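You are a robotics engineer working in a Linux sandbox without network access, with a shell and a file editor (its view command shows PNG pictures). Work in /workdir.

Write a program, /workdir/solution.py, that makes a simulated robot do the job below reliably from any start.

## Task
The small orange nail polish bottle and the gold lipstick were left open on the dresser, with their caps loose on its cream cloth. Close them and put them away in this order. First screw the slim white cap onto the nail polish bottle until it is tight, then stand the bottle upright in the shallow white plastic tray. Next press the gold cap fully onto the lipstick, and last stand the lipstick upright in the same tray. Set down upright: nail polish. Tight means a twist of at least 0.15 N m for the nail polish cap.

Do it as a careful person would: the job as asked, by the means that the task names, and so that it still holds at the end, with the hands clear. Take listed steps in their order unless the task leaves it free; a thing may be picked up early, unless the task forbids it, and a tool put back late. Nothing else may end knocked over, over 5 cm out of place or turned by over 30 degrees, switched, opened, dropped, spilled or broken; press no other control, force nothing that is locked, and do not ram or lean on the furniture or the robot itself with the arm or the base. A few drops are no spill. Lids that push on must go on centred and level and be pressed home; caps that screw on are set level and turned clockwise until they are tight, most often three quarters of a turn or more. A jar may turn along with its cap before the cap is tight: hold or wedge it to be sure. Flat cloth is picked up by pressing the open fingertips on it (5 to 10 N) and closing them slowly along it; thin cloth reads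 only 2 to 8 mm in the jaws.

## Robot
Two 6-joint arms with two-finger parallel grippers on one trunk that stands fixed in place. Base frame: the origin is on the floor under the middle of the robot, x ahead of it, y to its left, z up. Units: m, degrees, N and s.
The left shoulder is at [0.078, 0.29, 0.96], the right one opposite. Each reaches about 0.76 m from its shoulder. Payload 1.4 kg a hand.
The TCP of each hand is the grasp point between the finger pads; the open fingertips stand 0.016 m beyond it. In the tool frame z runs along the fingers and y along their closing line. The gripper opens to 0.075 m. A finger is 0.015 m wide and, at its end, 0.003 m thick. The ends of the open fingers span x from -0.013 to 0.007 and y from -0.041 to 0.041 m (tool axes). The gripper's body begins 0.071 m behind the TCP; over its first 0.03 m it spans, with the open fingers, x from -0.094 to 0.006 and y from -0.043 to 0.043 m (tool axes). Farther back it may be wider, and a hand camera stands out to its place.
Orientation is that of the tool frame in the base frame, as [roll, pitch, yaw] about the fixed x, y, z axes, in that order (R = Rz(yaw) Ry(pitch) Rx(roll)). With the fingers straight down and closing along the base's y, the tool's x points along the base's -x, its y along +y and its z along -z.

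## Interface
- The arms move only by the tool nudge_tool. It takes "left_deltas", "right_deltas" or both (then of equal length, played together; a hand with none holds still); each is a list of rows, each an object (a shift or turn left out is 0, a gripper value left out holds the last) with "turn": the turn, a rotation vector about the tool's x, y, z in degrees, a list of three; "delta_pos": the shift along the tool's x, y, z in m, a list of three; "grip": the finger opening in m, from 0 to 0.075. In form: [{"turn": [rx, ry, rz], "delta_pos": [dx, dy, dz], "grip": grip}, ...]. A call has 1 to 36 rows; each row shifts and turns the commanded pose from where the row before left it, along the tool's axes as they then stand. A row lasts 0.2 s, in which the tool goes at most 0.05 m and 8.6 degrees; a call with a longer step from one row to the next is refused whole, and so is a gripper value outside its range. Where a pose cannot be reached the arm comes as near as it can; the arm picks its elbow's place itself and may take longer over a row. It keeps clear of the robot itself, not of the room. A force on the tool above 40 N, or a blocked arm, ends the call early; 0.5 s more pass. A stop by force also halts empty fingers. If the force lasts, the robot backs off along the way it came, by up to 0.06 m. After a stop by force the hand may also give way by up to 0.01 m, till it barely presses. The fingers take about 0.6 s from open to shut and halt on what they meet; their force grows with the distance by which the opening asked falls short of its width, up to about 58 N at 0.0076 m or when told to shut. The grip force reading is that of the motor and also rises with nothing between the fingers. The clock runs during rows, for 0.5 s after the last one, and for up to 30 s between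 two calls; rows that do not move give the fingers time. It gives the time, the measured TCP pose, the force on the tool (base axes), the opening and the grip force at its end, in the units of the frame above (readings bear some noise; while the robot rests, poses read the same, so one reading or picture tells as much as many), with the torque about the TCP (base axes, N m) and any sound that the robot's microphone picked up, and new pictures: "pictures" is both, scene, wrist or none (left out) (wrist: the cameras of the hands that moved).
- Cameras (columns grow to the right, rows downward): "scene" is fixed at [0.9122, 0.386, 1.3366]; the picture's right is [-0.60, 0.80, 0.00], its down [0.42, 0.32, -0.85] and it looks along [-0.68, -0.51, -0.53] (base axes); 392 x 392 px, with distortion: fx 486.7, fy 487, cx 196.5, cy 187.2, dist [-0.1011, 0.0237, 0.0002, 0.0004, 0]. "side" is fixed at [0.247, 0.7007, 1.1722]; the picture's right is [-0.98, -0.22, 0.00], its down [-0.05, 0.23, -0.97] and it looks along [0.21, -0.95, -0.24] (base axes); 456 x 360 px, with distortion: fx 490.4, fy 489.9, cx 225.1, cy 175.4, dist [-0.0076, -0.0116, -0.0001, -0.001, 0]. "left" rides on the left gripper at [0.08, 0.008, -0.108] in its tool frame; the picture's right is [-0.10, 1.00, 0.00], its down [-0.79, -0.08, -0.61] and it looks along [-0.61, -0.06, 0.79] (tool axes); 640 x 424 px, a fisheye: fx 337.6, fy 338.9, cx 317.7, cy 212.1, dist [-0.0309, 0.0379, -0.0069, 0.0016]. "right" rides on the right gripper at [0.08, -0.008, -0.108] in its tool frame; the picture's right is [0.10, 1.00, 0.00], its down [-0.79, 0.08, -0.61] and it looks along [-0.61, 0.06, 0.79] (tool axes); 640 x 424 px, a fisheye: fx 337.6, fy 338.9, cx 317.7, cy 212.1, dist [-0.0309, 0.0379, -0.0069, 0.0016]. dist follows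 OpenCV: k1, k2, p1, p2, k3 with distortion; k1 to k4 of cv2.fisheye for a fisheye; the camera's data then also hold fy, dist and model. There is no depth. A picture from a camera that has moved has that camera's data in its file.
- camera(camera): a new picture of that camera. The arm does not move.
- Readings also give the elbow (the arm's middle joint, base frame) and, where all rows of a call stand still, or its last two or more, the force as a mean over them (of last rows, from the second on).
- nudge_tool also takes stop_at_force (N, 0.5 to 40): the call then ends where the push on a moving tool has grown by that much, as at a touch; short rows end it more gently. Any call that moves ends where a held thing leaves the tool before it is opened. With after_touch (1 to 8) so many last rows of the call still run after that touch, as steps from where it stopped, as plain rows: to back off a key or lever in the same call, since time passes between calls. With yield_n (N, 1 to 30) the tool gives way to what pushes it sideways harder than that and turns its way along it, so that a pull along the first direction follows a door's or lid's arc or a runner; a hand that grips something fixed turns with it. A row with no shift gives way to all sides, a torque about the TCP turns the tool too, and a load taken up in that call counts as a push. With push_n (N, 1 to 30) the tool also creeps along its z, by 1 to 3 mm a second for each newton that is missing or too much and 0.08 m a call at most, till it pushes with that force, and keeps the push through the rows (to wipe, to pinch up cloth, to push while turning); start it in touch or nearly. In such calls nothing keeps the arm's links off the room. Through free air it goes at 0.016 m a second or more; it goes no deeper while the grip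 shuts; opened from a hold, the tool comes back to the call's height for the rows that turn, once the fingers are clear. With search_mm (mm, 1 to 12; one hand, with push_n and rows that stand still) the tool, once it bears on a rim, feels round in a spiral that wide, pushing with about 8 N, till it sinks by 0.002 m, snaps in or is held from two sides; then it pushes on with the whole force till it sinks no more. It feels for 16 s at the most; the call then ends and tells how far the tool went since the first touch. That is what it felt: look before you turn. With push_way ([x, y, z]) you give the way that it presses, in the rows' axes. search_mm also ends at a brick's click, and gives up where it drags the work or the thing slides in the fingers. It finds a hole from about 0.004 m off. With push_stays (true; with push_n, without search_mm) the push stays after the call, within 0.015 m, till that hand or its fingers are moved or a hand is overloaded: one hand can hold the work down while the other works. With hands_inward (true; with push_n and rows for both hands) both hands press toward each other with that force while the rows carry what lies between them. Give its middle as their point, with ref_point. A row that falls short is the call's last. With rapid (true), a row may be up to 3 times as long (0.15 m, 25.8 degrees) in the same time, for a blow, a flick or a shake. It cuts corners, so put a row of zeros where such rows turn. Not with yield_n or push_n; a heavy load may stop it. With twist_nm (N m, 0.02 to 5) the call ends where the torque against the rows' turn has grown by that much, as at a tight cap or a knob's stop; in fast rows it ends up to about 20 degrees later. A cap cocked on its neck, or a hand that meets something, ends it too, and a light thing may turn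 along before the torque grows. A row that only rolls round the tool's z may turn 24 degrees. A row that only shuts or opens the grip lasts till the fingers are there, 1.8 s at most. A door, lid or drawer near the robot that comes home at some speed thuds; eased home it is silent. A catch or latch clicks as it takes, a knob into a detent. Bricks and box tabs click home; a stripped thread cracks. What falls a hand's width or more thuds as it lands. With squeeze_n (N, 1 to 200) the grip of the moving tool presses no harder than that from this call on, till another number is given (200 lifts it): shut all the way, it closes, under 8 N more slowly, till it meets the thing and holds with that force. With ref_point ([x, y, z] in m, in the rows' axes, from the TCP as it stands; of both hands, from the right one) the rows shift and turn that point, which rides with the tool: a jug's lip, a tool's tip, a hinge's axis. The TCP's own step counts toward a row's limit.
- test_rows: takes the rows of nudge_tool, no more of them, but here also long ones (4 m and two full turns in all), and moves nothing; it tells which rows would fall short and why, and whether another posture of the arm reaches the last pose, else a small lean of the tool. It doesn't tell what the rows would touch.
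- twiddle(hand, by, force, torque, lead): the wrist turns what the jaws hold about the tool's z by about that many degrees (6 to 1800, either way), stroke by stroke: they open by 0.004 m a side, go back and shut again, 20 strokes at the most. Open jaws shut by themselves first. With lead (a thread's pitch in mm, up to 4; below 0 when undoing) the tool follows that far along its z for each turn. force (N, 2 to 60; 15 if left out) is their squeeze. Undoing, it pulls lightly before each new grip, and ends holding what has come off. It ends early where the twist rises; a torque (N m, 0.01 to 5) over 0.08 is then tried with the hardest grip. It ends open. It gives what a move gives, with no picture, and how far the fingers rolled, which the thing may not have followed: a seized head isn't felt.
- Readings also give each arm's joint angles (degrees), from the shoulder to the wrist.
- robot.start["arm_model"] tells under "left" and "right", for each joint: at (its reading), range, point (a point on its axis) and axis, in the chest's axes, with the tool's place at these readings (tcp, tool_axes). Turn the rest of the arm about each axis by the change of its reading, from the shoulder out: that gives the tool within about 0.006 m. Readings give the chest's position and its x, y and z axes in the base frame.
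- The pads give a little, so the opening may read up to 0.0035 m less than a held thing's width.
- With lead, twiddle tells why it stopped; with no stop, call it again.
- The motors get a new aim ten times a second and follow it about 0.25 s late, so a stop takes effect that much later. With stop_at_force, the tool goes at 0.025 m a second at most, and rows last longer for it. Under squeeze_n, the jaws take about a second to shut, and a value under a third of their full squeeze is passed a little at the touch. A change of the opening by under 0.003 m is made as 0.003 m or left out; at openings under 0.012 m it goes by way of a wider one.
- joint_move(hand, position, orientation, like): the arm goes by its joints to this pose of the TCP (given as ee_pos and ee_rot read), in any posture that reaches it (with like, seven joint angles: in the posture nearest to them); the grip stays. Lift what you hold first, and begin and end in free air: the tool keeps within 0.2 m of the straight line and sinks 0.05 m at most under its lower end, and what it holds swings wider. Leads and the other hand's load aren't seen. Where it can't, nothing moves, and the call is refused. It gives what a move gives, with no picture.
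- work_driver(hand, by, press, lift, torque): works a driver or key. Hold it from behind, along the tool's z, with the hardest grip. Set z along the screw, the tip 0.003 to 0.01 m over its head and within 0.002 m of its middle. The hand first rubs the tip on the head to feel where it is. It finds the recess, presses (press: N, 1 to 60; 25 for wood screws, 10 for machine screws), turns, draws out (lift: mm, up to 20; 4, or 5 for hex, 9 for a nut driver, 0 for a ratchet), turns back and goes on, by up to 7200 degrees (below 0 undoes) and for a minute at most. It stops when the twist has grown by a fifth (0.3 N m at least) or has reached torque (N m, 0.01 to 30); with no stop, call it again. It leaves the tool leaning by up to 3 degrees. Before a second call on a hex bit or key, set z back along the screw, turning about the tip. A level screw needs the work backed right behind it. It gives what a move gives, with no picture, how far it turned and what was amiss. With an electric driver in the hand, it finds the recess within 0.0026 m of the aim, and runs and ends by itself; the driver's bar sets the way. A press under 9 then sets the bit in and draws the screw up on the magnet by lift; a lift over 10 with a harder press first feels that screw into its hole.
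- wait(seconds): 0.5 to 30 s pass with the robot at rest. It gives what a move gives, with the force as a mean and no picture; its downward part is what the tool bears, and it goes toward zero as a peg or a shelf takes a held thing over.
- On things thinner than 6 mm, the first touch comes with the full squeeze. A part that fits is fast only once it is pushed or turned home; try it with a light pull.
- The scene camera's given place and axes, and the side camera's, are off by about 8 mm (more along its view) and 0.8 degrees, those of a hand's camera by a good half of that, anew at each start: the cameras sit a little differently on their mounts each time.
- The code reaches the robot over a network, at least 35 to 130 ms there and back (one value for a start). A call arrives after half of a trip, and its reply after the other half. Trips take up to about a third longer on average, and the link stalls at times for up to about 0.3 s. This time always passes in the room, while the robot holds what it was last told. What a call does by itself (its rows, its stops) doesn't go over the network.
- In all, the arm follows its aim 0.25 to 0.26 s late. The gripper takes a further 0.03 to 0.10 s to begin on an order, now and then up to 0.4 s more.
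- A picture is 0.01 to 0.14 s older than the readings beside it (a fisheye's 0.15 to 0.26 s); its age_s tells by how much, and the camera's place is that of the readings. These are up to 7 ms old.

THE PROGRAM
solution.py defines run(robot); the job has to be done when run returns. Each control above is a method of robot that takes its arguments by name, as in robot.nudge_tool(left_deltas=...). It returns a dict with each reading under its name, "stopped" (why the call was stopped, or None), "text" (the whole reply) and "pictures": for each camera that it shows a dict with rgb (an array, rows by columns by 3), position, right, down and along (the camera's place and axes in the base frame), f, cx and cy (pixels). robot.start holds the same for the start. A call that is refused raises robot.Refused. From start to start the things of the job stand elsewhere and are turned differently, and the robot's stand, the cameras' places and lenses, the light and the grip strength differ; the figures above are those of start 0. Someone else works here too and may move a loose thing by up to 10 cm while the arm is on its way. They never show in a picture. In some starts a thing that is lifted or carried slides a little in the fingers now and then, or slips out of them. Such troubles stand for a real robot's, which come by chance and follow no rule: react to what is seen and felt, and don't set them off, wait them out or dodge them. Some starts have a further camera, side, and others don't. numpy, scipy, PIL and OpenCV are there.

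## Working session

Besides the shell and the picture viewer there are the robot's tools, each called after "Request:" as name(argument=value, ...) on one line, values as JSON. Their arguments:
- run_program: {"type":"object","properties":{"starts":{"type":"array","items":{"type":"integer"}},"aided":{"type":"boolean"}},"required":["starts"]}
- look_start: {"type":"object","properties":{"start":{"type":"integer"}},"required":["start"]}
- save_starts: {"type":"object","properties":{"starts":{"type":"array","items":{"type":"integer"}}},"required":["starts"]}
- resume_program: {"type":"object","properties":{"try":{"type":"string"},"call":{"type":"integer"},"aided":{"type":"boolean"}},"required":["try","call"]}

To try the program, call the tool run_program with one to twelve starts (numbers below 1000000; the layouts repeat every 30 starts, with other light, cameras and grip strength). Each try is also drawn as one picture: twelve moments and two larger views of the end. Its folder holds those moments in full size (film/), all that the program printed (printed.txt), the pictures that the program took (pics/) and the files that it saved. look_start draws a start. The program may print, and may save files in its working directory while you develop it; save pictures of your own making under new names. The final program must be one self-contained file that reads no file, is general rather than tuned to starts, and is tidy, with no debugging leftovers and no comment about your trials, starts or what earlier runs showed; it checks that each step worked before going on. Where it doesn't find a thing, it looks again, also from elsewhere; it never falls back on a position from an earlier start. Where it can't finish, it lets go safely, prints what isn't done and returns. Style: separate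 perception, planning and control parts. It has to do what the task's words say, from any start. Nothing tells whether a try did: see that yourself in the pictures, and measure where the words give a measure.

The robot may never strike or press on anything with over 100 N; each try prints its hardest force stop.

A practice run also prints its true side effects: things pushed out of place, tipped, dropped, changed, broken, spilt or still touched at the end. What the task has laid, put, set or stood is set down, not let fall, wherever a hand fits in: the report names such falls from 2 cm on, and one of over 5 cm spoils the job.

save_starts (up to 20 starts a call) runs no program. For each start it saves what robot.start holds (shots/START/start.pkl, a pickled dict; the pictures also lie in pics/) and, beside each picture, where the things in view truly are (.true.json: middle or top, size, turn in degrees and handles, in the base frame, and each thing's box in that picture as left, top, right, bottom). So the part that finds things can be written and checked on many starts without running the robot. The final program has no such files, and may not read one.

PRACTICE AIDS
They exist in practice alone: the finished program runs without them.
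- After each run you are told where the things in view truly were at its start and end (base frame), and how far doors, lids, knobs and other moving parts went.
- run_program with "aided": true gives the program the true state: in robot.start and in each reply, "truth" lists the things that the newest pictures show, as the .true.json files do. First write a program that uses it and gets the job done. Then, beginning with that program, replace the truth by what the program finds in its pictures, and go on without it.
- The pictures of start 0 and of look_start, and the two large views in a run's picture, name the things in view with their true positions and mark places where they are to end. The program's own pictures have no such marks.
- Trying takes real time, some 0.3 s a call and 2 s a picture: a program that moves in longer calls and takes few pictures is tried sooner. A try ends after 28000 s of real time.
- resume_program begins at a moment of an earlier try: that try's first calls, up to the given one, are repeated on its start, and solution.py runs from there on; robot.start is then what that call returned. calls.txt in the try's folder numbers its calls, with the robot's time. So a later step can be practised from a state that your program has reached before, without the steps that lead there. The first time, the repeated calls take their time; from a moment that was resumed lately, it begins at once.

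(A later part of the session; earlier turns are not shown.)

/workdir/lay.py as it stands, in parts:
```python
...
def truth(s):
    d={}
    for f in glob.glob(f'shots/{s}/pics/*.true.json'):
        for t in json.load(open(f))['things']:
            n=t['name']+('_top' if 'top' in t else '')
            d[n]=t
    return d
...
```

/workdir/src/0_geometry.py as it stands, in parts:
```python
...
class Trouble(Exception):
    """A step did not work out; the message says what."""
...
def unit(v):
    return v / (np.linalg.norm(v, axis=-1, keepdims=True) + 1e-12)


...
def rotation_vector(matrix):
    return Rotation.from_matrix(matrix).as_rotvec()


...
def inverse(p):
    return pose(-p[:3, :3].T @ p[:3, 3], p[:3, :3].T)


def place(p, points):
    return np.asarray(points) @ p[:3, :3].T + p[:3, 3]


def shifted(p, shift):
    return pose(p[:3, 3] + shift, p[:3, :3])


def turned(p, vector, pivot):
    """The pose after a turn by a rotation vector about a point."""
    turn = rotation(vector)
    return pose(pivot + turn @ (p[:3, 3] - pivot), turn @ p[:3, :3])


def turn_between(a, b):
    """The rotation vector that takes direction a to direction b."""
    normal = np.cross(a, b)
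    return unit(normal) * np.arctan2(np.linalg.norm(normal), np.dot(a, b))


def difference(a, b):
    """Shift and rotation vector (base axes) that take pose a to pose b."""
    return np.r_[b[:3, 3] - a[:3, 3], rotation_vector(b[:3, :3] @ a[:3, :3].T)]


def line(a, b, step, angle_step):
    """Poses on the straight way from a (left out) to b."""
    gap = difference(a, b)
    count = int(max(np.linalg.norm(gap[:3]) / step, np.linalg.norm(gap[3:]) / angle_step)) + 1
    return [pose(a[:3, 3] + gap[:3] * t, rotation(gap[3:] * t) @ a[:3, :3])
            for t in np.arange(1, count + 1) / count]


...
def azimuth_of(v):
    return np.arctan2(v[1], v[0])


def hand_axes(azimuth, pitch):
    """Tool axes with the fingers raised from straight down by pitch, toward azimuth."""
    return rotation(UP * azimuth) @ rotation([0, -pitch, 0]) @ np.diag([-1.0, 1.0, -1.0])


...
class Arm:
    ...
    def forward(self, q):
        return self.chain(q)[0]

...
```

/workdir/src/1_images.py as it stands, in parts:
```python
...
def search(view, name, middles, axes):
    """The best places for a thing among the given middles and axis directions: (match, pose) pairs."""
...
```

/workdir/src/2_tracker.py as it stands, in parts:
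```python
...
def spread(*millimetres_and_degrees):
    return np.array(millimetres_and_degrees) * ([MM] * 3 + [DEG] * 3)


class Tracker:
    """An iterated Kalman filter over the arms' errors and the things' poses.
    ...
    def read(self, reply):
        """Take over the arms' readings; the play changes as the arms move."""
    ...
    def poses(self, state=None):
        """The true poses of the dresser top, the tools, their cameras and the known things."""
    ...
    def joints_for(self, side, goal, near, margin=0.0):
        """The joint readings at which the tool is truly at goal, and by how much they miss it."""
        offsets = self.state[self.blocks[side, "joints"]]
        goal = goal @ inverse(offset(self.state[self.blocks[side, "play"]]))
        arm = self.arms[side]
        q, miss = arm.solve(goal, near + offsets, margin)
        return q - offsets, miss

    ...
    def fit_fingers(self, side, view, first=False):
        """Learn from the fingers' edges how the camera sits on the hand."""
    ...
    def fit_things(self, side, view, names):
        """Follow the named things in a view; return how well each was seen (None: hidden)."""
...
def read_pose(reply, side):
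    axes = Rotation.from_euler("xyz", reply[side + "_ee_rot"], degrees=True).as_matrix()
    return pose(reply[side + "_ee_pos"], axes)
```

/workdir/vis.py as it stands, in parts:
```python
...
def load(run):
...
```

View /workdir/pics/a.png

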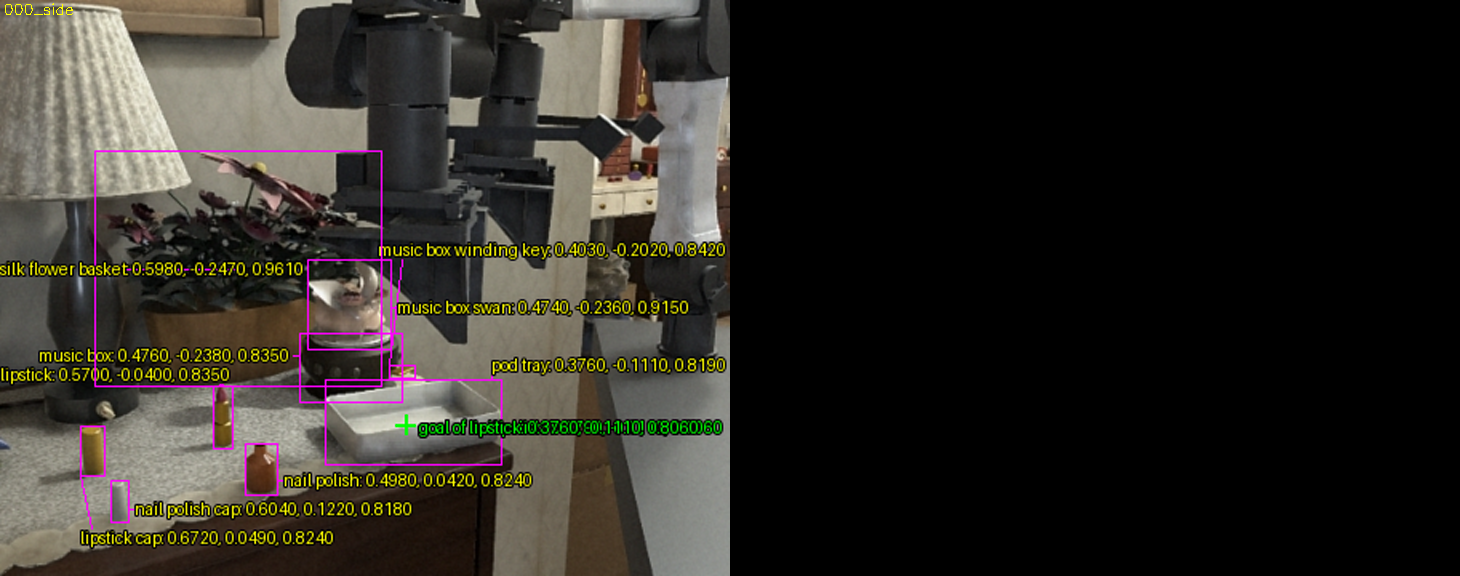

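```bash
cd /workdir && cat > src/5_control.py <<'E'
# =============================================================================
# Control: moving soft, sticky joints to true poses
# =============================================================================

class Hand:
    """One arm. Its joints stick, so the command leads each one by what its friction takes."""

    SLACK = np.array([0.25, 0.8, 0.5, 0.35, 0.5, 0.4]) * DEG
    OPEN = 0.075

    def __init__(self, robot, tracker, side):
        self.robot, self.tracker, self.side, self.arm = robot, tracker, side, tracker.arms[side]
        self.aim, self.sag = read_pose(robot.start, side), np.zeros(6)
        self.reply, self.first_look = robot.start, True

    @property
    def pose(self):
        return self.tracker[self.side]

    @property
    def joints(self):
        return self.tracker.joints[self.side]

    @property
    def opening(self):
        return self.tracker.openings[self.side]

    def call(self, control, **arguments):
        self.reply = getattr(self.robot, control)(**arguments)
        self.tracker.read(self.reply)
        return self.reply

    def send(self, aims, grip=None, **options):
        """Command the tool along these poses (as the robot reads them), one row each."""
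        rows = []
        for aim in aims:
            for step in line(self.aim, aim, 45 * MM, 8 * DEG):
                change = inverse(self.aim) @ step
                rows.append({"delta_pos": change[:3, 3].tolist(),
                             "turn": (rotation_vector(change[:3, :3]) / DEG).tolist()})
                self.aim = step
        if grip is not None:
            rows[0]["grip"] = float(grip)
        for first in range(0, len(rows), 36):
            if self.call("nudge_tool", **{self.side + "_deltas": rows[first:first + 36]}, **options)["stopped"]:
                break
        return self.reply["stopped"]

    def follow(self, path, learn=True, **options):
        """Take the joints along a list of readings."""
        path, way, aims = np.array([self.joints] + list(path)), np.zeros(6), []
        for k in range(len(path) - 1):
            ahead = path[min(k + 3, len(path) - 1)] - path[k]
            way = np.where(np.abs(ahead) > 0.03 * DEG, np.sign(ahead), way)
            aims += [q + self.sag + self.SLACK * way for q in path[k + (k > 0):k + 2]]
        stopped = self.send([self.arm.forward(q) for q in aims + aims[-1:]], **options)
        if learn and not stopped:
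            self.sag += (path[-1] - self.joints) * np.abs(way)
        return stopped

    def joint_path(self, poses):
        path = [self.joints]
        for goal in poses:
            q, miss = self.tracker.joints_for(self.side, goal, path[-1])
            if miss > 1 * MM:
                raise Trouble(f"the {self.side} hand cannot reach {np.round(goal[:3, 3], 3)}")
            path.append(q)
        return path[1:]

    def slide(self, goal, step=10 * MM, **options):
        """Move the tool straight to a true pose."""
        return self.follow(self.joint_path(line(self.pose, goal, step, step / (4 * MM) * DEG)), **options)

    def settle(self, goal, step=10 * MM, within=0.7 * MM, tries=3):
        """Move straight to a true pose and work off what is left."""
        for _ in range(tries):
            self.slide(goal, step)
            left = difference(self.pose, goal)
            if np.linalg.norm(left[:3]) < within and np.linalg.norm(left[3:]) < within / (1 * MM) * DEG:
                break

    def swing(self, q, speed=5 * DEG):
        """Move the joints evenly to a posture, starting and ending gently."""
        count = int(np.abs(q - self.joints).max() / speed * 1.3) + 2
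        shares = 0.5 - 0.5 * np.cos(np.pi * np.arange(1, count + 1) / count)
        return self.follow(self.joints + shares[:, None] * (q - self.joints))

    def grip(self, opening, squeeze=200):
        self.send([self.aim], grip=opening, squeeze_n=squeeze)
        return self.opening

    def look(self):
        """Take a picture with this hand's camera."""
        view = self.tracker.view(self.side, self.robot.camera(camera=self.side)["pictures"][self.side])
        self.tracker.tints.setdefault(self.side, view.tint)
        self.tracker.fit_fingers(self.side, view, self.first_look)
        self.first_look = False
        return view


E
cat > dev.py <<'E'

# ---------------------------------------------------------------- dev harness
import pickle, os, time, traceback, copy
np.set_printoptions(precision=2, suppress=True, linewidth=200)
TN = {BOTTLE: 'nail polish', WHITE_CAP: 'nail polish cap', LIPSTICK: 'lipstick', GOLD_CAP: 'lipstick cap'}
class Logged:
    def __init__(s, robot):
        s.r = robot; s.start = robot.start; s.Refused = robot.Refused; s.log = []; s.truth = {}; s.n = 0; s.note(None, {}, robot.start)
    def note(s, name, kw, o):
        for t in o.get('truth') or []: s.truth[t['name'] + ('_top' if 'top' in t else '')] = dict(t, n=s.n)
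        e = dict(o); e['pictures'] = {k: {a: b for a, b in p.items() if a != 'rgb'} for k, p in (o.get('pictures') or {}).items()}
        s.log.append((s.n, name, kw, e))
    def __getattr__(s, name):
        if name.startswith('__') or name == 'r': raise AttributeError(name)
        f = getattr(s.r, name)
        def g(**kw):
            s.n += 1; o = f(**kw); s.note(name, kw, o); return o
        return g
    def __getstate__(s): return {k: v for k, v in s.__dict__.items() if k not in ('r', 'Refused', 'start')}
    def __setstate__(s, d): s.__dict__.update(d)
    def save(s): pickle.dump(s.log, open('log.pkl', 'wb'))
    def T(s, n): return np.array(s.truth[TN.get(n, n)]['centre'])
def _flat(o, depth=0):
    if type(o).__name__ in ('Tracker', 'Hand', 'Arm', 'Logged', 'Job', 'Eyes', 'Planner', 'Tray'): return o
class _P(pickle.Pickler):
    def persistent_id(s, o):
        if isinstance(o, type) and globals().get(o.__name__) is o and o.__module__ == __name__: return o.__name__
class _U(pickle.Unpickler):
    def persistent_load(s, n): return globals()[n]
def checkpoint(R, obj, tag):
    _P(open(f'ck_{tag}.pkl', 'wb'), 2).dump((R, obj)); print(f'== checkpoint {tag} call {R.n}')
def restore(robot, path):
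    R, obj = _U(open(path, 'rb')).load(); R.r = robot; R.Refused = robot.Refused; R.start = robot.start; return R, obj
def tell(h, tag='', goal=None):
    o = h.reply; s = h.side
    e = '' if goal is None else 'err %s %s' % (difference(goal, h.pose)[:3] * 1e3, difference(goal, h.pose)[3:] / DEG)
    print(f"[{h.robot.n}] {s[0]} {tag} t{o['t']} p{np.round(h.pose[:3,3]*1e3,1)} {e} F{o[s+'_ft_force']} T{o[s+'_torque']} w{o[s+'_width']} g{o[s+'_grip_force']} {o['stopped'] or ''}")
def things(R, T, m=None):
    P = T.poses(); out = []
    for n in T.things:
        t = R.truth.get(TN[n]); c = place(P[n], UP * SOLIDS[n].height / 2)
        if m is not None and n not in m: continue
        out.append('%s %s%s tilt %.1f' % (n.split()[-1][:3] + n[0], '' if m is None else ('(-)' if m[n] is None else '(%.2f)' % m[n]), np.round(c * 1e3, 1), np.degrees(np.arccos(min(1, P[n][2, 2])))) + ('' if t is None or t['n'] != R.n else ' d%s/%s' % (np.round((c - t['centre']) * 1e3, 1), t['tilt'])))
    print(f'   [{R.n}]', '; '.join(out))
E
cat > build.py <<'E'
import sys,glob
src=''.join(open(f).read() for f in sorted(glob.glob('src/[0-9]_*.py')))
for extra in sys.argv[1:]: src+=open(extra).read()
open('solution.py','w').write(src.rstrip()+'\n')
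compile(src,'solution.py','exec')
print(len(src.splitlines()),'lines')
E
cat > e1.py <<'E'

def frame(R):
    t=R.truth['pod tray']; w,g=R.T(WHITE_CAP),R.T(GOLD_CAP); n=unit((w-g)*[1,1,0]); 
    return w,n,np.cross(n,UP)
def goto(h,goal):
    q,miss=h.tracker.joints_for(h.side,goal,h.joints)
    assert miss<2e-3,(miss,goal)
    h.swing(q); tell(h,'goto',goal)
def see(R,h,names=None):
    T=h.tracker; v=h.look(); m=T.fit_things(h.side,v,names or list(T.things)); things(R,T,m); return m
def radial(h,p): return azimuth_of(p-h.arm.base)
def setup(robot):
    R=Logged(robot); T=Tracker(R.start,{h:Arm(R.start,h) for h in(LEFT,RIGHT)})
    L,Rt=Hand(R,T,LEFT),Hand(R,T,RIGHT)
    import json,glob
    for f in glob.glob('/workdir/shots/%d/pics/*.true.json'%(int(os.getcwd().split('start')[-1]))):
        for t in json.load(open(f))['things']: R.truth.setdefault(t['name']+('_top' if 'top' in t else ''),dict(t,n=-1))
    w,n,x=frame(R); az=azimuth_of(-n)
    D=lambda a,b,z: np.r_[(w+(a-0.34)*x+(b-0.175)*n)[:2],z]
    goto(L,pose(D(0.25,0.3,0.98),hand_axes(az+15*DEG,30*DEG)))
    v=L.look()
    for nm in (BOTTLE,LIPSTICK,GOLD_CAP,WHITE_CAP):
        c=R.T(nm); g=np.stack(np.meshgrid(np.arange(-45,46,3),np.arange(-45,46,3),[0]),-1).reshape(-1,3)*MM
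        f=search(v,nm,np.r_[c[:2],T.table_height+SOLIDS[nm].height/2]+g,[UP]); print(nm,[round(a,2) for a,b in f])
        T.put(nm,TABLE,f[0][1],T.STANDING); T.fit_things(LEFT,v,[nm])
    things(R,T)
    goto(L,pose(D(0.29,0.3,0.90),hand_axes(az+15*DEG,50*DEG))); see(R,L)
    goto(L,pose(D(0.2,0.27,0.92),hand_axes(az+30*DEG,35*DEG))); see(R,L)
    goto(L,pose(D(0.33,0.27,0.92),hand_axes(az+15*DEG,40*DEG))); see(R,L)
    goto(Rt,pose(D(0.06,0.17,0.97),hand_axes(az+80*DEG,40*DEG))); see(R,Rt)
    goto(Rt,pose(D(0.07,0.17,0.92),hand_axes(az+85*DEG,50*DEG))); see(R,Rt)
    return R,T,L,Rt,(w,n,x,az)
def pick(R,T,h,name,height,az,pitch,squeeze,opening=0.04):
    G=lambda back: pose(place(T[name],UP*height),hand_axes(az,pitch))@pose((0,0,-back))
    h.grip(opening)
    h.settle(shifted(G(0.03),UP*0.03),20*MM,2*MM); tell(h,'pre'); see(R,h)
    h.settle(G(0.025),10*MM); tell(h,'pre2',G(0.025)); see(R,h)
    h.settle(G(0),5*MM); tell(h,'at',G(0)); see(R,h)
    h.settle(G(0),5*MM); tell(h,'at',G(0)); see(R,h)
    h.grip(0,squeeze); tell(h,'closed')
    T.put(name,h.side,T[name],spread(1.5,1.5,1,2,2,0.1)); see(R,h,[name])
def experiment(robot):
    global R
    R,T,L,Rt,fr=setup(robot); checkpoint(R,(T,L,Rt,fr),'seen')
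    az=radial(L,T[WHITE_CAP][:3,3]); pitch=42*DEG
    pick(R,T,L,WHITE_CAP,0.023,az,pitch,20)
    g=shifted(L.pose,UP*0.06); L.settle(g); tell(L,'up',g); see(R,L)
    def over(gap,az2):
        b=T[BOTTLE]; c=T[WHITE_CAP]; hand=L.pose
        hand=turned(hand,turn_between(c[:3,2],UP),c[:3,3]); hand=turned(hand,UP*(az2-azimuth_of(hand[:3,2])),c[:3,3])
        return shifted(hand,place(b,UP*(SOLIDS[BOTTLE].height+gap))-c[:3,3])
    az2=radial(L,T[BOTTLE][:3,3])
    for gap in (0.015,0.005,0.003):
        g=over(gap,az2); L.settle(g,within=0.4*MM); tell(L,'over',g); see(R,L,[BOTTLE,WHITE_CAP]); see(R,Rt,[BOTTLE,WHITE_CAP])
    checkpoint(R,(T,L,Rt,fr),'over')
    for gap in (0.001,-0.002,-0.004,-0.006,-0.008):
        g=over(gap,az2); L.slide(g,1*MM,learn=gap>0); tell(L,'down %g'%gap,g); see(R,L,[BOTTLE,WHITE_CAP]); see(R,Rt,[BOTTLE,WHITE_CAP])
    L.grip(0.04); tell(L,'open'); T.put(WHITE_CAP,BOTTLE,T[WHITE_CAP],spread(1,1,2,3,3,.1)); see(R,L,[BOTTLE,WHITE_CAP]); see(R,Rt,[BOTTLE,WHITE_CAP])
    L.slide(shifted(L.pose@pose((0,0,-0.05)),UP*0.01)); see(R,L)
    checkpoint(R,(T,L,Rt,fr),'capped')
def run(robot):
    try: experiment(robot)
    except Exception: traceback.print_exc(file=__import__('sys').stdout)
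    R.save()
E
python3 build.py dev.py e1.py
```

```text
822 lines
```

Request:
run_program(starts=[0], aided=true)

```text
start 0: the program ran to its end; ended at 82 s after 68 calls; force stops 0; side effects: none; picture: runs/006_start0/film.png
truly, at the start (base frame, m): nail polish middle [0.498, 0.042, 0.824], turned 34.0 degrees; pod tray top [0.376, -0.111, 0.806], turned -146.0 degrees; lipstick middle [0.57, -0.04, 0.835], turned -131.0 degrees; pod tray middle [0.376, -0.111, 0.819], turned -146.0 degrees; music box winding key middle [0.403, -0.202, 0.842], turned to -0.0 degrees (shut 0.0, open 360.0); music box swan middle [0.474, -0.236, 0.915], turned to 0.1 degrees (shut 0.0, open 360.0); music box middle [0.476, -0.238, 0.835], turned -117.0 degrees; nail polish cap middle [0.604, 0.122, 0.818], turned -47.0 degrees; lipstick cap middle [0.672, 0.049, 0.824], turned -47.0 degrees; silk flower basket middle [0.598, -0.247, 0.961], turned -47.0 degrees
truly, at the end (base frame, m): nail polish middle [0.497, 0.043, 0.824], turned 34.0 degrees; pod tray top [0.376, -0.111, 0.806], turned -146.0 degrees; lipstick middle [0.57, -0.04, 0.835], turned -131.0 degrees; nail polish cap middle [0.497, 0.043, 0.858], turned -63.0 degrees; pod tray middle [0.376, -0.111, 0.819], turned -146.0 degrees; music box winding key middle [0.403, -0.202, 0.842], turned to -0.0 degrees (shut 0.0, open 360.0); music box swan middle [0.474, -0.236, 0.915], turned to 0.1 degrees (shut 0.0, open 360.0); music box middle [0.476, -0.238, 0.835], turned -117.0 degrees; lipstick cap middle [0.672, 0.049, 0.824], turned -47.0 degrees; dresser lamp knob middle [0.719, -0.055, 0.82], turned to 0.0 degrees (shut 0.0, open 90.0); lace runner middle [0.742, 0.015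, 0.801], turned -47.0 degrees; dresser top right drawer middle [0.554, -0.045, 0.623], slid to 0.0 (shut 0.0, open 0.349); silk flower basket middle [0.598, -0.247, 0.961], turned -47.0 degrees; china bird middle [0.794, 0.072, 0.835], turned 23.0 degrees; dresser lamp middle [0.765, -0.104, 1.031], turned -137.0 degrees; gift bag middle [0.843, 0.203, 0.933], turned -59.0 degrees
truly, parts that move: music box winding key turns from 0 (shut) to 360 (open) degrees: -0 at the start, -0 to -0 on the way, -0 at the end; music box swan turns from 0 (shut) to 360 (open) degrees: 0.1 at the start, 0.1 to 0.1 on the way, 0.1 at the end; dresser lamp knob turns from 0 (shut) to 90 (open) degrees: 0 at the start, 0 to 0 on the way, 0 at the end; dresser top right drawer slides from 0 (shut) to 349 (open) mm: 0 at the start, 0 to 0 on the way, 0 at the end; dresser top left drawer slides from 0 (shut) to 349 (open) mm: 0 at the start, 0 to 0 on the way, 0 at the end
0.31)[501.7  36.2 848.3] tilt 0.2 d[  3.7  -3.8 -15.7]/1
   [51] botn (0.98)[501.   37.8 807.3] tilt 0.0 d[  3.   -4.2 -16.7]/0; capw (0.17)[501.6  36.1 848.3] tilt 0.3 d[  3.6  -3.9 -15.7]/1
[52] l down -0.002 t69.6 p[499.2  40.5 846. ] err [-1.41  2.45 -1.76] [0.02 0.01 0.61] F[-2.2, 0.6, 1.1] T[-0.07, -0.01, -0.01] w0.0142 g17.2 
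   [53] botn (0.83)[500.9  38.  808. ] tilt 0.0 d[  4.9  -5.  -16. ]/0; capw (0.25)[500.2  38.6 843.3] tilt 0.1 d[  4.2  -4.4 -14.7]/0
   [54] botn (0.97)[500.9  38.  808. ] tilt 0.0 d[  4.9  -5.  -16. ]/0; capw (0.09)[500.3  38.6 843.2] tilt 0.1 d[  4.3  -4.4 -14.8]/0
[55] l down -0.004 t72.0 p[499.7  38.5 847.5] err [-0.88  0.23  0.95] [-0.12 -0.01 -0.07] F[-4.6, 1.6, 0.2] T[0.02, -0.04, 0.03] w0.0142 g16.5 
   [56] botn (0.86)[500.8  38.1 808.2] tilt 0.0 d[  4.8  -4.9 -15.8]/0; capw (0.31)[500.6  38.2 843.3] tilt 0.2 d[  4.6  -4.8 -14.7]/0
   [57] botn (0.97)[500.8  38.1 808.2] tilt 0.0 d[  4.8  -4.9 -15.8]/0; capw (0.12)[500.7  38.2 843.3] tilt 0.2 d[  4.7  -4.8 -14.7]/0
[58] l down -0.006 t74.2 p[499.9  37.  847.9] err [-0.55 -1.31  3.1 ] [-0.22 -0.18  0.32] F[-2.3, 1.8, 1.5] T[0.02, 0.05, -0.02] w0.0142 g17.1 
   [59] botn (0.89)[500.6  38.  808.2] tilt 0.0 d[  3.6  -5.  -15.8]/0; capw (0.24)[500.7  37.9 843.1] tilt 0.5 d[  3.7  -5.1 -14.9]/0
   [60] botn (0.98)[500.5  38.  808.2] tilt 0.0 d[  3.5  -5.  -15.8]/0; capw (0.12)[500.7  37.9 843. ] tilt 0.5 d[  3.7  -5.1 -15. ]/0
[61] l down -0.008 t76.9 p[500.3  38.  847.2] err [ 0.14 -0.17  4.39] [-0.28 -0.38 -0.01] F[-2.5, 1.5, 2.0] T[0.05, 0.07, 0.06] w0.0142 g17.0 
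   [62] botn (0.90)[500.5  38.  808.3] tilt 0.0 d[  3.5  -5.  -15.7]/0; capw (0.26)[500.8  37.8 842.9] tilt 0.6 d[  3.8  -5.2 -15.1]/0
   [63] botn (0.98)[500.4  38.  808.2] tilt 0.0 d[  3.4  -5.  -15.8]/0; capw (0.22)[500.2  38.2 843.1] tilt 1.1 d[  3.2  -4.8 -14.9]/0
[64] l open t78.6 p[499.5  38.7 843.9]  F[-2.4, 2.1, 0.4] T[0.01, 0.05, 0.04] w0.0402 g0.0 
   [65] botn (0.91)[500.4  38.  808.3] tilt 0.0 d[  3.4  -5.  -15.7]/0; capw (0.38)[499.6  38.8 843. ] tilt 1.2 d[  2.6  -4.2 -15. ]/0
   [66] botn (0.98)[500.4  38.  808.3] tilt 0.1 d[  3.4  -5.  -15.7]/0; capw (0.04)[499.6  38.7 843. ] tilt 1.2 d[  2.6  -4.3 -15. ]/0
   [68] botn (0.93)[500.7  38.3 809.1] tilt 0.0 d[  3.7  -4.7 -14.9]/0; lipl (0.96)[574.  -44.5 820.3] tilt 0.1 d[  4.   -4.5 -14.7]/0; capg (0.99)[676.5  45.7 809.9] tilt 0.1 d[  4.5  -3.3 -14.1]/0; capw (0.27)[499.9  39.  843.9] tilt 1.1 d[  2.9  -4.  -14.1]/0
== checkpoint capped call 68
```

```bash
cd /workdir && head -60 runs/006_start0/printed.txt | cut -c1-260; ls runs/006_start0/pics | grep png | tr '\n' ' '
```

```text
[1] l goto t3.5 p[451.6 152.1 977.3] err [-1.35 -0.02 -2.7 ] [ 0.02  0.69 -0.07] F[0.4, -0.4, 1.3] T[0.1, 0.01, 0.05] w0.075 g0.1 
nail polish bottle [np.float32(0.95), np.float32(0.35), np.float32(0.28), np.float32(0.19), np.float32(0.17), np.float32(0.11)]
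lipstick [np.float32(0.93), np.float32(0.68), np.float32(0.67), np.float32(0.57), np.float32(0.51), np.float32(0.49)]
gold cap [np.float32(1.0), np.float32(0.97), np.float32(0.84), np.float32(0.58), np.float32(0.53)]
white cap [np.float32(0.21), np.float32(0.16), np.float32(0.14), np.float32(0.06), np.float32(0.04), np.float32(0.04), np.float32(0.02), np.float32(0.01)]
   [2] botn [506.4  38.9 822. ] tilt 0.0 d[ 8.4 -3.1 -2. ]/0; lipl [585.1 -43.5 833.2] tilt 0.0 d[15.1 -3.5 -1.8]/0; capg [686.1  52.2 823. ] tilt 0.0 d[14.1  3.2 -1. ]/0; capw [611.3 124.7 816.9] tilt 0.0 d[ 7.3  2.7 -1.1]/0
[3] l goto t8.7 p[483.4 179.4 902.5] err [1.21 0.03 2.53] [ 0.2  -0.38 -0.09] F[3.6, -2.0, -1.5] T[0.05, 0.12, 0.07] w0.075 g0.0 
   [4] botn (0.96)[500.4  39.3 819.7] tilt 0.0 d[ 2.4 -2.7 -4.3]/0; lipl (0.88)[574.9 -44.  830.9] tilt 0.0 d[ 4.9 -4.  -4.1]/0; capg (0.93)[677.3  47.7 820.7] tilt 0.0 d[ 5.3 -1.3 -3.3]/0; capw (0.22)[607.2 121.4 814.7] tilt 0.0 d[ 3.2 -0.6 -3.3]/0
[5] l goto t11.9 p[436.8  94.4 917.2] err [-0.05 -1.7  -2.82] [-0.07 -0.14  0.33] F[-2.4, 2.2, -0.2] T[-0.06, -0.04, -0.04] w0.075 g0.0 
   [6] botn (0.96)[499.5  39.7 820.1] tilt 0.0 d[ 1.5 -2.3 -3.9]/0; lipl (0.89)[574.  -43.8 831.2] tilt 0.0 d[ 4.  -3.8 -3.8]/0; capg (1.00)[676.9  47.5 821. ] tilt 0.0 d[ 4.9 -1.5 -3. ]/0; capw (0.22)[606.4 121.6 815. ] tilt 0.0 d[ 2.4 -0.4 -3. ]/0
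[7] l goto t15.1 p[533.4 186.7 922.3] err [1.45 1.99 2.3 ] [-0.03 -0.41 -0.2 ] F[-4.8, 0.6, -1.1] T[0.01, -0.03, 0.07] w0.075 g0.1 
   [8] botn (0.92)[499.1  39.6 819.8] tilt 0.0 d[ 1.1 -2.4 -4.2]/0; lipl (0.92)[573.4 -43.7 831. ] tilt 0.0 d[ 3.4 -3.7 -4. ]/0; capg (0.98)[676.   47.5 820.7] tilt 0.0 d[ 4.  -1.5 -3.3]/0; capw (0.23)[605.7 121.5 814.7] tilt 0.0 d[ 1.7 -0.5 -3.3]/0
[9] r goto t19.9 p[400.5 -73.2 970.6] err [-2.03 -0.69  0.6 ] [ 0.18 -0.    0.06] F[1.5, 1.8, 0.6] T[-0.01, 0.04, -0.03] w0.075 g0.0 
   [10] botn (0.96)[500.1  33.8 814.3] tilt 0.0 d[ 2.1 -8.2 -9.7]/0; lipl (0.95)[574.4 -50.2 825.3] tilt 0.0 d[  4.4 -10.2  -9.7]/0; capg (1.00)[677.   41.3 815.2] tilt 0.0 d[ 5.  -7.7 -8.8]/0; capw (0.37)[607.  115.5 809.1] tilt 0.0 d[ 3.  -6.5 -8.9]/0
[11] r goto t23.6 p[411.3 -65.8 920.2] err [ 1.47 -0.16  0.18] [ 0.24 -0.24  0.13] F[2.4, 1.7, 2.2] T[-0.04, 0.08, -0.08] w0.075 g0.1 
   [12] botn (0.70)[501.2  35.3 808.6] tilt 0.0 d[  3.2  -6.7 -15.4]/0; lipl (0.66)[575.8 -49.1 819.5] tilt 0.0 d[  5.8  -9.1 -15.5]/0; capg (0.53)[678.5  42.5 809.5] tilt 0.0 d[  6.5  -6.5 -14.5]/0; capw (0.21)[608.5 116.8 803.4] tilt 0.0 d[  4.5  -5.2 -14.6]
== checkpoint seen call 12
[14] l pre t26.9 p[588.6 123.1 862.9]  F[-4.9, 3.1, 0.7] T[-0.01, 0.05, -0.04] w0.04 g0.1 
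   [15] botn (0.81)[499.8  35.1 809.6] tilt 0.0 d[  1.8  -6.9 -14.4]/0; lipl (0.88)[573.8 -49.4 820.5] tilt 0.0 d[  3.8  -9.4 -14.5]/0; capg (0.80)[676.4  41.8 810.5] tilt 0.0 d[  4.4  -7.2 -13.5]/0; capw (0.35)[607.  116.1 804.4] tilt 0.0 d[  3.   -5.9 -13.6]
[18] l pre2 t31.6 p[591.3 120.8 829.5] err [ 0.16 -0.55  0.16] [-0.23  0.14  0.44] F[-1.6, 0.9, -1.5] T[-0.06, -0.1, -0.05] w0.04 g0.1 
   [19] botn (0.83)[499.4  35.2 811.3] tilt 0.0 d[  1.4  -6.8 -12.7]/0; lipl (0.81)[573.2 -49.1 822.2] tilt 0.0 d[  3.2  -9.1 -12.8]/0; capg (0.71)[675.8  42.  812. ] tilt 0.0 d[  3.8  -7.  -12. ]/0; capw (0.16)[606.5 116.2 806. ] tilt 0.0 d[  2.5  -5.8 -12. ]
[22] l at t36.5 p[608.  115.7 813.5] err [ 1.52 -0.45  1.16] [-0.08  0.01 -0.24] F[-4.4, 0.8, 1.0] T[0.01, -0.04, 0.02] w0.04 g0.0 
   [23] botn (-)[499.3  35.6 811.3] tilt 0.0 d[  1.3  -6.4 -12.7]/0; lipl (0.76)[573.1 -48.5 822.2] tilt 0.1 d[  3.1  -8.5 -12.8]/0; capg (-)[675.4  42.6 812.1] tilt 0.0 d[  3.4  -6.4 -11.9]/0; capw (0.24)[606.  116.7 806.1] tilt 0.0 d[  2.   -5.3 -11.9]/0
[26] l at t40.6 p[605.2 121.2 810.9] err [-0.81  4.56 -1.54] [0.29 0.54 1.  ] F[-3.0, 0.1, -0.2] T[0.0, -0.04, -0.03] w0.04 g0.0 
   [27] botn (-)[499.3  35.7 811. ] tilt 0.0 d[  1.3  -6.3 -13. ]/0; lipl (0.74)[573.1 -48.2 821.9] tilt 0.1 d[  3.1  -8.2 -13.1]/0; capg (-)[675.3  42.8 811.8] tilt 0.0 d[  3.3  -6.2 -12.2]/0; capw (0.16)[606.1 116.8 805.8] tilt 0.0 d[  2.1  -5.2 -12.2]/0
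[28] l closed t43.5 p[604.7 120.8 810.3]  F[-1.4, 0.8, -0.1] T[-0.01, -0.02, -0.03] w0.0142 g17.2 
   [29] capw (0.27)[606.6 120.2 805.7] tilt 0.8 d[  2.6  -4.8 -12.3]/0
[32] l up t49.2 p[603.4 119.6 870. ] err [-1.3  -1.23 -0.28] [ 0.04  0.31 -0.34] F[5.5, -1.0, 0.1] T[0.01, 0.04, 0.01] w0.0142 g17.1 
   [33] botn (0.95)[499.   35.4 810.5] tilt 0.0 d[  1.   -6.6 -13.5]/0; lipl (0.91)[572.5 -48.5 821.4] tilt 0.1 d[  2.5  -8.5 -13.6]/0; capg (0.99)[674.7  42.4 811.2] tilt 0.1 d[  2.7  -6.6 -12.8]/0; capw (0.25)[605.6 120.7 864.4] tilt 0.7 d[  2.6  -5.3 -12.6]
[36] l over t55.9 p[495.3  35.1 868.1] err [-2.32 -1.18 -0.37] [ 0.34  0.27 -0.36] F[4.8, -1.4, -1.2] T[-0.04, 0.01, 0.02] w0.0142 g17.0 
   [37] botn (0.81)[498.6  35.6 812.1] tilt 0.0 d[  0.6  -6.4 -11.9]/0; capw (0.22)[498.1  34.2 862.7] tilt 0.4 d[  1.1  -6.8 -11.3]/1
   [38] botn (0.99)[500.5  38.  807.6] tilt 0.0 d[  2.5  -4.  -16.4]/0; capw (0.24)[500.3  36.4 858. ] tilt 0.8 d[  3.3  -4.6 -16. ]/1
[41] l over t60.3 p[500.5  39.1 856.9] err [1.64 0.08 1.23] [-0.12 -0.49 -0.36] F[-1.1, 0.4, 1.6] T[0.02, 0.06, 0.03] w0.0142 g16.9 
   [42] botn (0.89)[500.7  38.1 808.2] tilt 0.0 d[  2.7  -3.9 -15.8]/0; capw (0.27)[502.3  36.7 852.7] tilt 0.6 d[  4.3  -4.3 -15.3]/1
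   [43] botn (0.98)[500.9  38.  807.4] tilt 0.0 d[  2.9  -4.  -16.6]/0; capw (0.05)[502.   36.9 852.2] tilt 1.1 d[  4.   -4.1 -15.8]/1
[46] l over t64.8 p[498.4  38.9 851. ] err [-1.58  0.34 -2.05] [-0.08  0.34  0.46] F[-3.6, 0.7, 2.5] T[0.02, 0.04, -0.02] w0.0142 g17.4 
   [47] botn (0.90)[500.9  38.1 807.6] tilt 0.0 d[  2.9  -3.9 -16.4]/0; capw (0.28)[499.7  38.  846.9] tilt 0.2 d[  3.7  -4.  -16.1]/1
   [48] botn (0.98)[501.   37.9 807.3] tilt 0.0 d[  3.   -4.1 -16.7]/0; capw (0.08)[499.6  38.  846.8] tilt 0.2 d[  3.6  -4.  -16.2]/1
== checkpoint over call 48
[49] l down 0.001 t66.9 p[501.1  36.7 852.7] err [ 0.73 -1.6   1.77] [-0.    0.08 -0.56] F[-5.2, 2.1, 0.2] T[0.0, -0.09, 0.07] w0.0142 g17.0 
   [50] botn (0.89)[501.   38.  807.4] tilt 0.0 d[  3.   -4.  -16.6]/0; capw (0.31)[501.7  36.2 848.3] tilt 0.2 d[  3.7  -3.8 -15.7]/1
   [51] botn (0.98)[501.   37.8 807.3] tilt 0.0 d[  3.   -4.2 -16.7]/0; capw (0.17)[501.6  36.1 848.3] tilt 0.3 d[  3.6  -3.9 -15.7]/1
[52] l down -0.002 t69.6 p[499.2  40.5 846. ] err [-1.41  2.45 -1.76] [0.02 0.01 0.61] F[-2.2, 0.6, 1.1] T[-0.07, -0.01, -0.01] w0.0142 g17.2 
   [53] botn (0.83)[500.9  38.  808. ] tilt 0.0 d[  4.9  -5.  -16. ]/0; capw (0.25)[500.2  38.6 843.3] tilt 0.1 d[  4.2  -4.4 -14.7]/0
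   [54] botn (0.97)[500.9  38.  808. ] tilt 0.0 d[  4.9  -5.  -16. ]/0; capw (0.09)[500.3  38.6 843.2] tilt 0.1 d[  4.3  -4.4 -14.8]/0
[55] l down -0.004 t72.0 p[499.7  38.5 847.5] err [-0.88  0.23  0.95] [-0.12 -0.01 -0.07] F[-4.6, 1.6, 0.2] T[0.02, -0.04, 0.03] w0.0142 g16.5 
   [56] botn (0.86)[500.8  38.1 808.2] tilt 0.0 d[  4.8  -4.9 -15.8]/0; capw (0.31)[500.6  38.2 843.3] tilt 0.2 d[  4.6  -4.8 -14.7]/0
   [57] botn (0.97)[500.8  38.1 808.2] tilt 0.0 d[  4.8  -4.9 -15.8]/0; capw (0.12)[500.7  38.2 843.3] tilt 0.2 d[  4.7  -4.8 -14.7]/0
[58] l down -0.006 t74.2 p[499.9  37.  847.9] err [-0.55 -1.31  3.1 ] [-0.22 -0.18  0.32] F[-2.3, 1.8, 1.5] T[0.02, 0.05, -0.02] w0.0142 g17.1 
   [59] botn (0.89)[500.6  38.  808.2] tilt 0.0 d[  3.6  -5.  -15.8]/0; capw (0.24)[500.7  37.9 843.1] tilt 0.5 d[  3.7  -5.1 -14.9]/0
   [60] botn (0.98)[500.5  38.  808.2] tilt 0.0 d[  3.5  -5.  -15.8]/0; capw (0.12)[500.7  37.9 843. ] tilt 0.5 d[  3.7  -5.1 -15. ]/0
[61] l down -0.008 t76.9 p[500.3  38.  847.2] err [ 0.14 -0.17  4.39] [-0.28 -0.38 -0.01] F[-2.5, 1.5, 2.0] T[0.05, 0.07, 0.06] w0.0142 g17.0 
   [62] botn (0.90)[500.5  38.  808.3] tilt 0.0 d[  3.5  -5.  -15.7]/0; capw (0.26)[500.8  37.8 842.9] tilt 0.6 d[  3.8  -5.2 -15.1]/0
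   [63] botn (0.98)[500.4  38.  808.2] tilt 0.0 d[  3.4  -5.  -15.8]/0; capw (0.22)[500.2  38.2 843.1] tilt 1.1 d[  3.2  -4.8 -14.9]/0
[64] l open t78.6 p[499.5  38.7 843.9]  F[-2.4, 2.1, 0.4] T[0.01, 0.05, 0.04] w0.0402 g0.0 
   [65] botn (0.91)[500.4  38.  808.3] tilt 0.0 d[  3.4  -5.  -15.7]/0; capw (0.38)[499.6  38.8 843. ] tilt 1.2 d[  2.6  -4.2 -15. ]/0
   [66] botn (0.98)[500.4  38.  808.3] tilt 0.1 d[  3.4  -5.  -15.7]/0; capw (0.04)[499.6  38.7 843. ] tilt 1.2 d[  2.6  -4.3 -15. ]/0
   [68] botn (0.93)[500.7  38.3 809.1] tilt 0.0 d[  3.7  -4.7 -14.9]/0; lipl (0.96)[574.  -44.5 820.3] tilt 0.1 d[  4.   -4.5 -14.7]/0; capg (0.99)[676.5  45.7 809.9] tilt 0.1 d[  4.5  -3.3 -14.1]/0; capw (0.27)[499.9  39.  843.9] tilt 1.1 d[  2.9  -4.  -14.1]
== checkpoint capped call 68
000_left.png 000_right.png 000_scene.png 000_side.png 002_left.png 005_left.png 007_left.png 010_left.png 012_right.png 015_right.png 018_left.png 023_left.png 028_left.png 033_left.png 035_left.png 040_left.png 045_left.png 046_right.png 051_left.png 052_right.png 057_left.png 058_right.png 060_left.png 061_right.png 063_left.png 064_right.png 067_left.png 068_right.png 070_left.png 071_right.png 074_left.png 075_right.png 077_left.png 078_right.png 080_left.png 
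```

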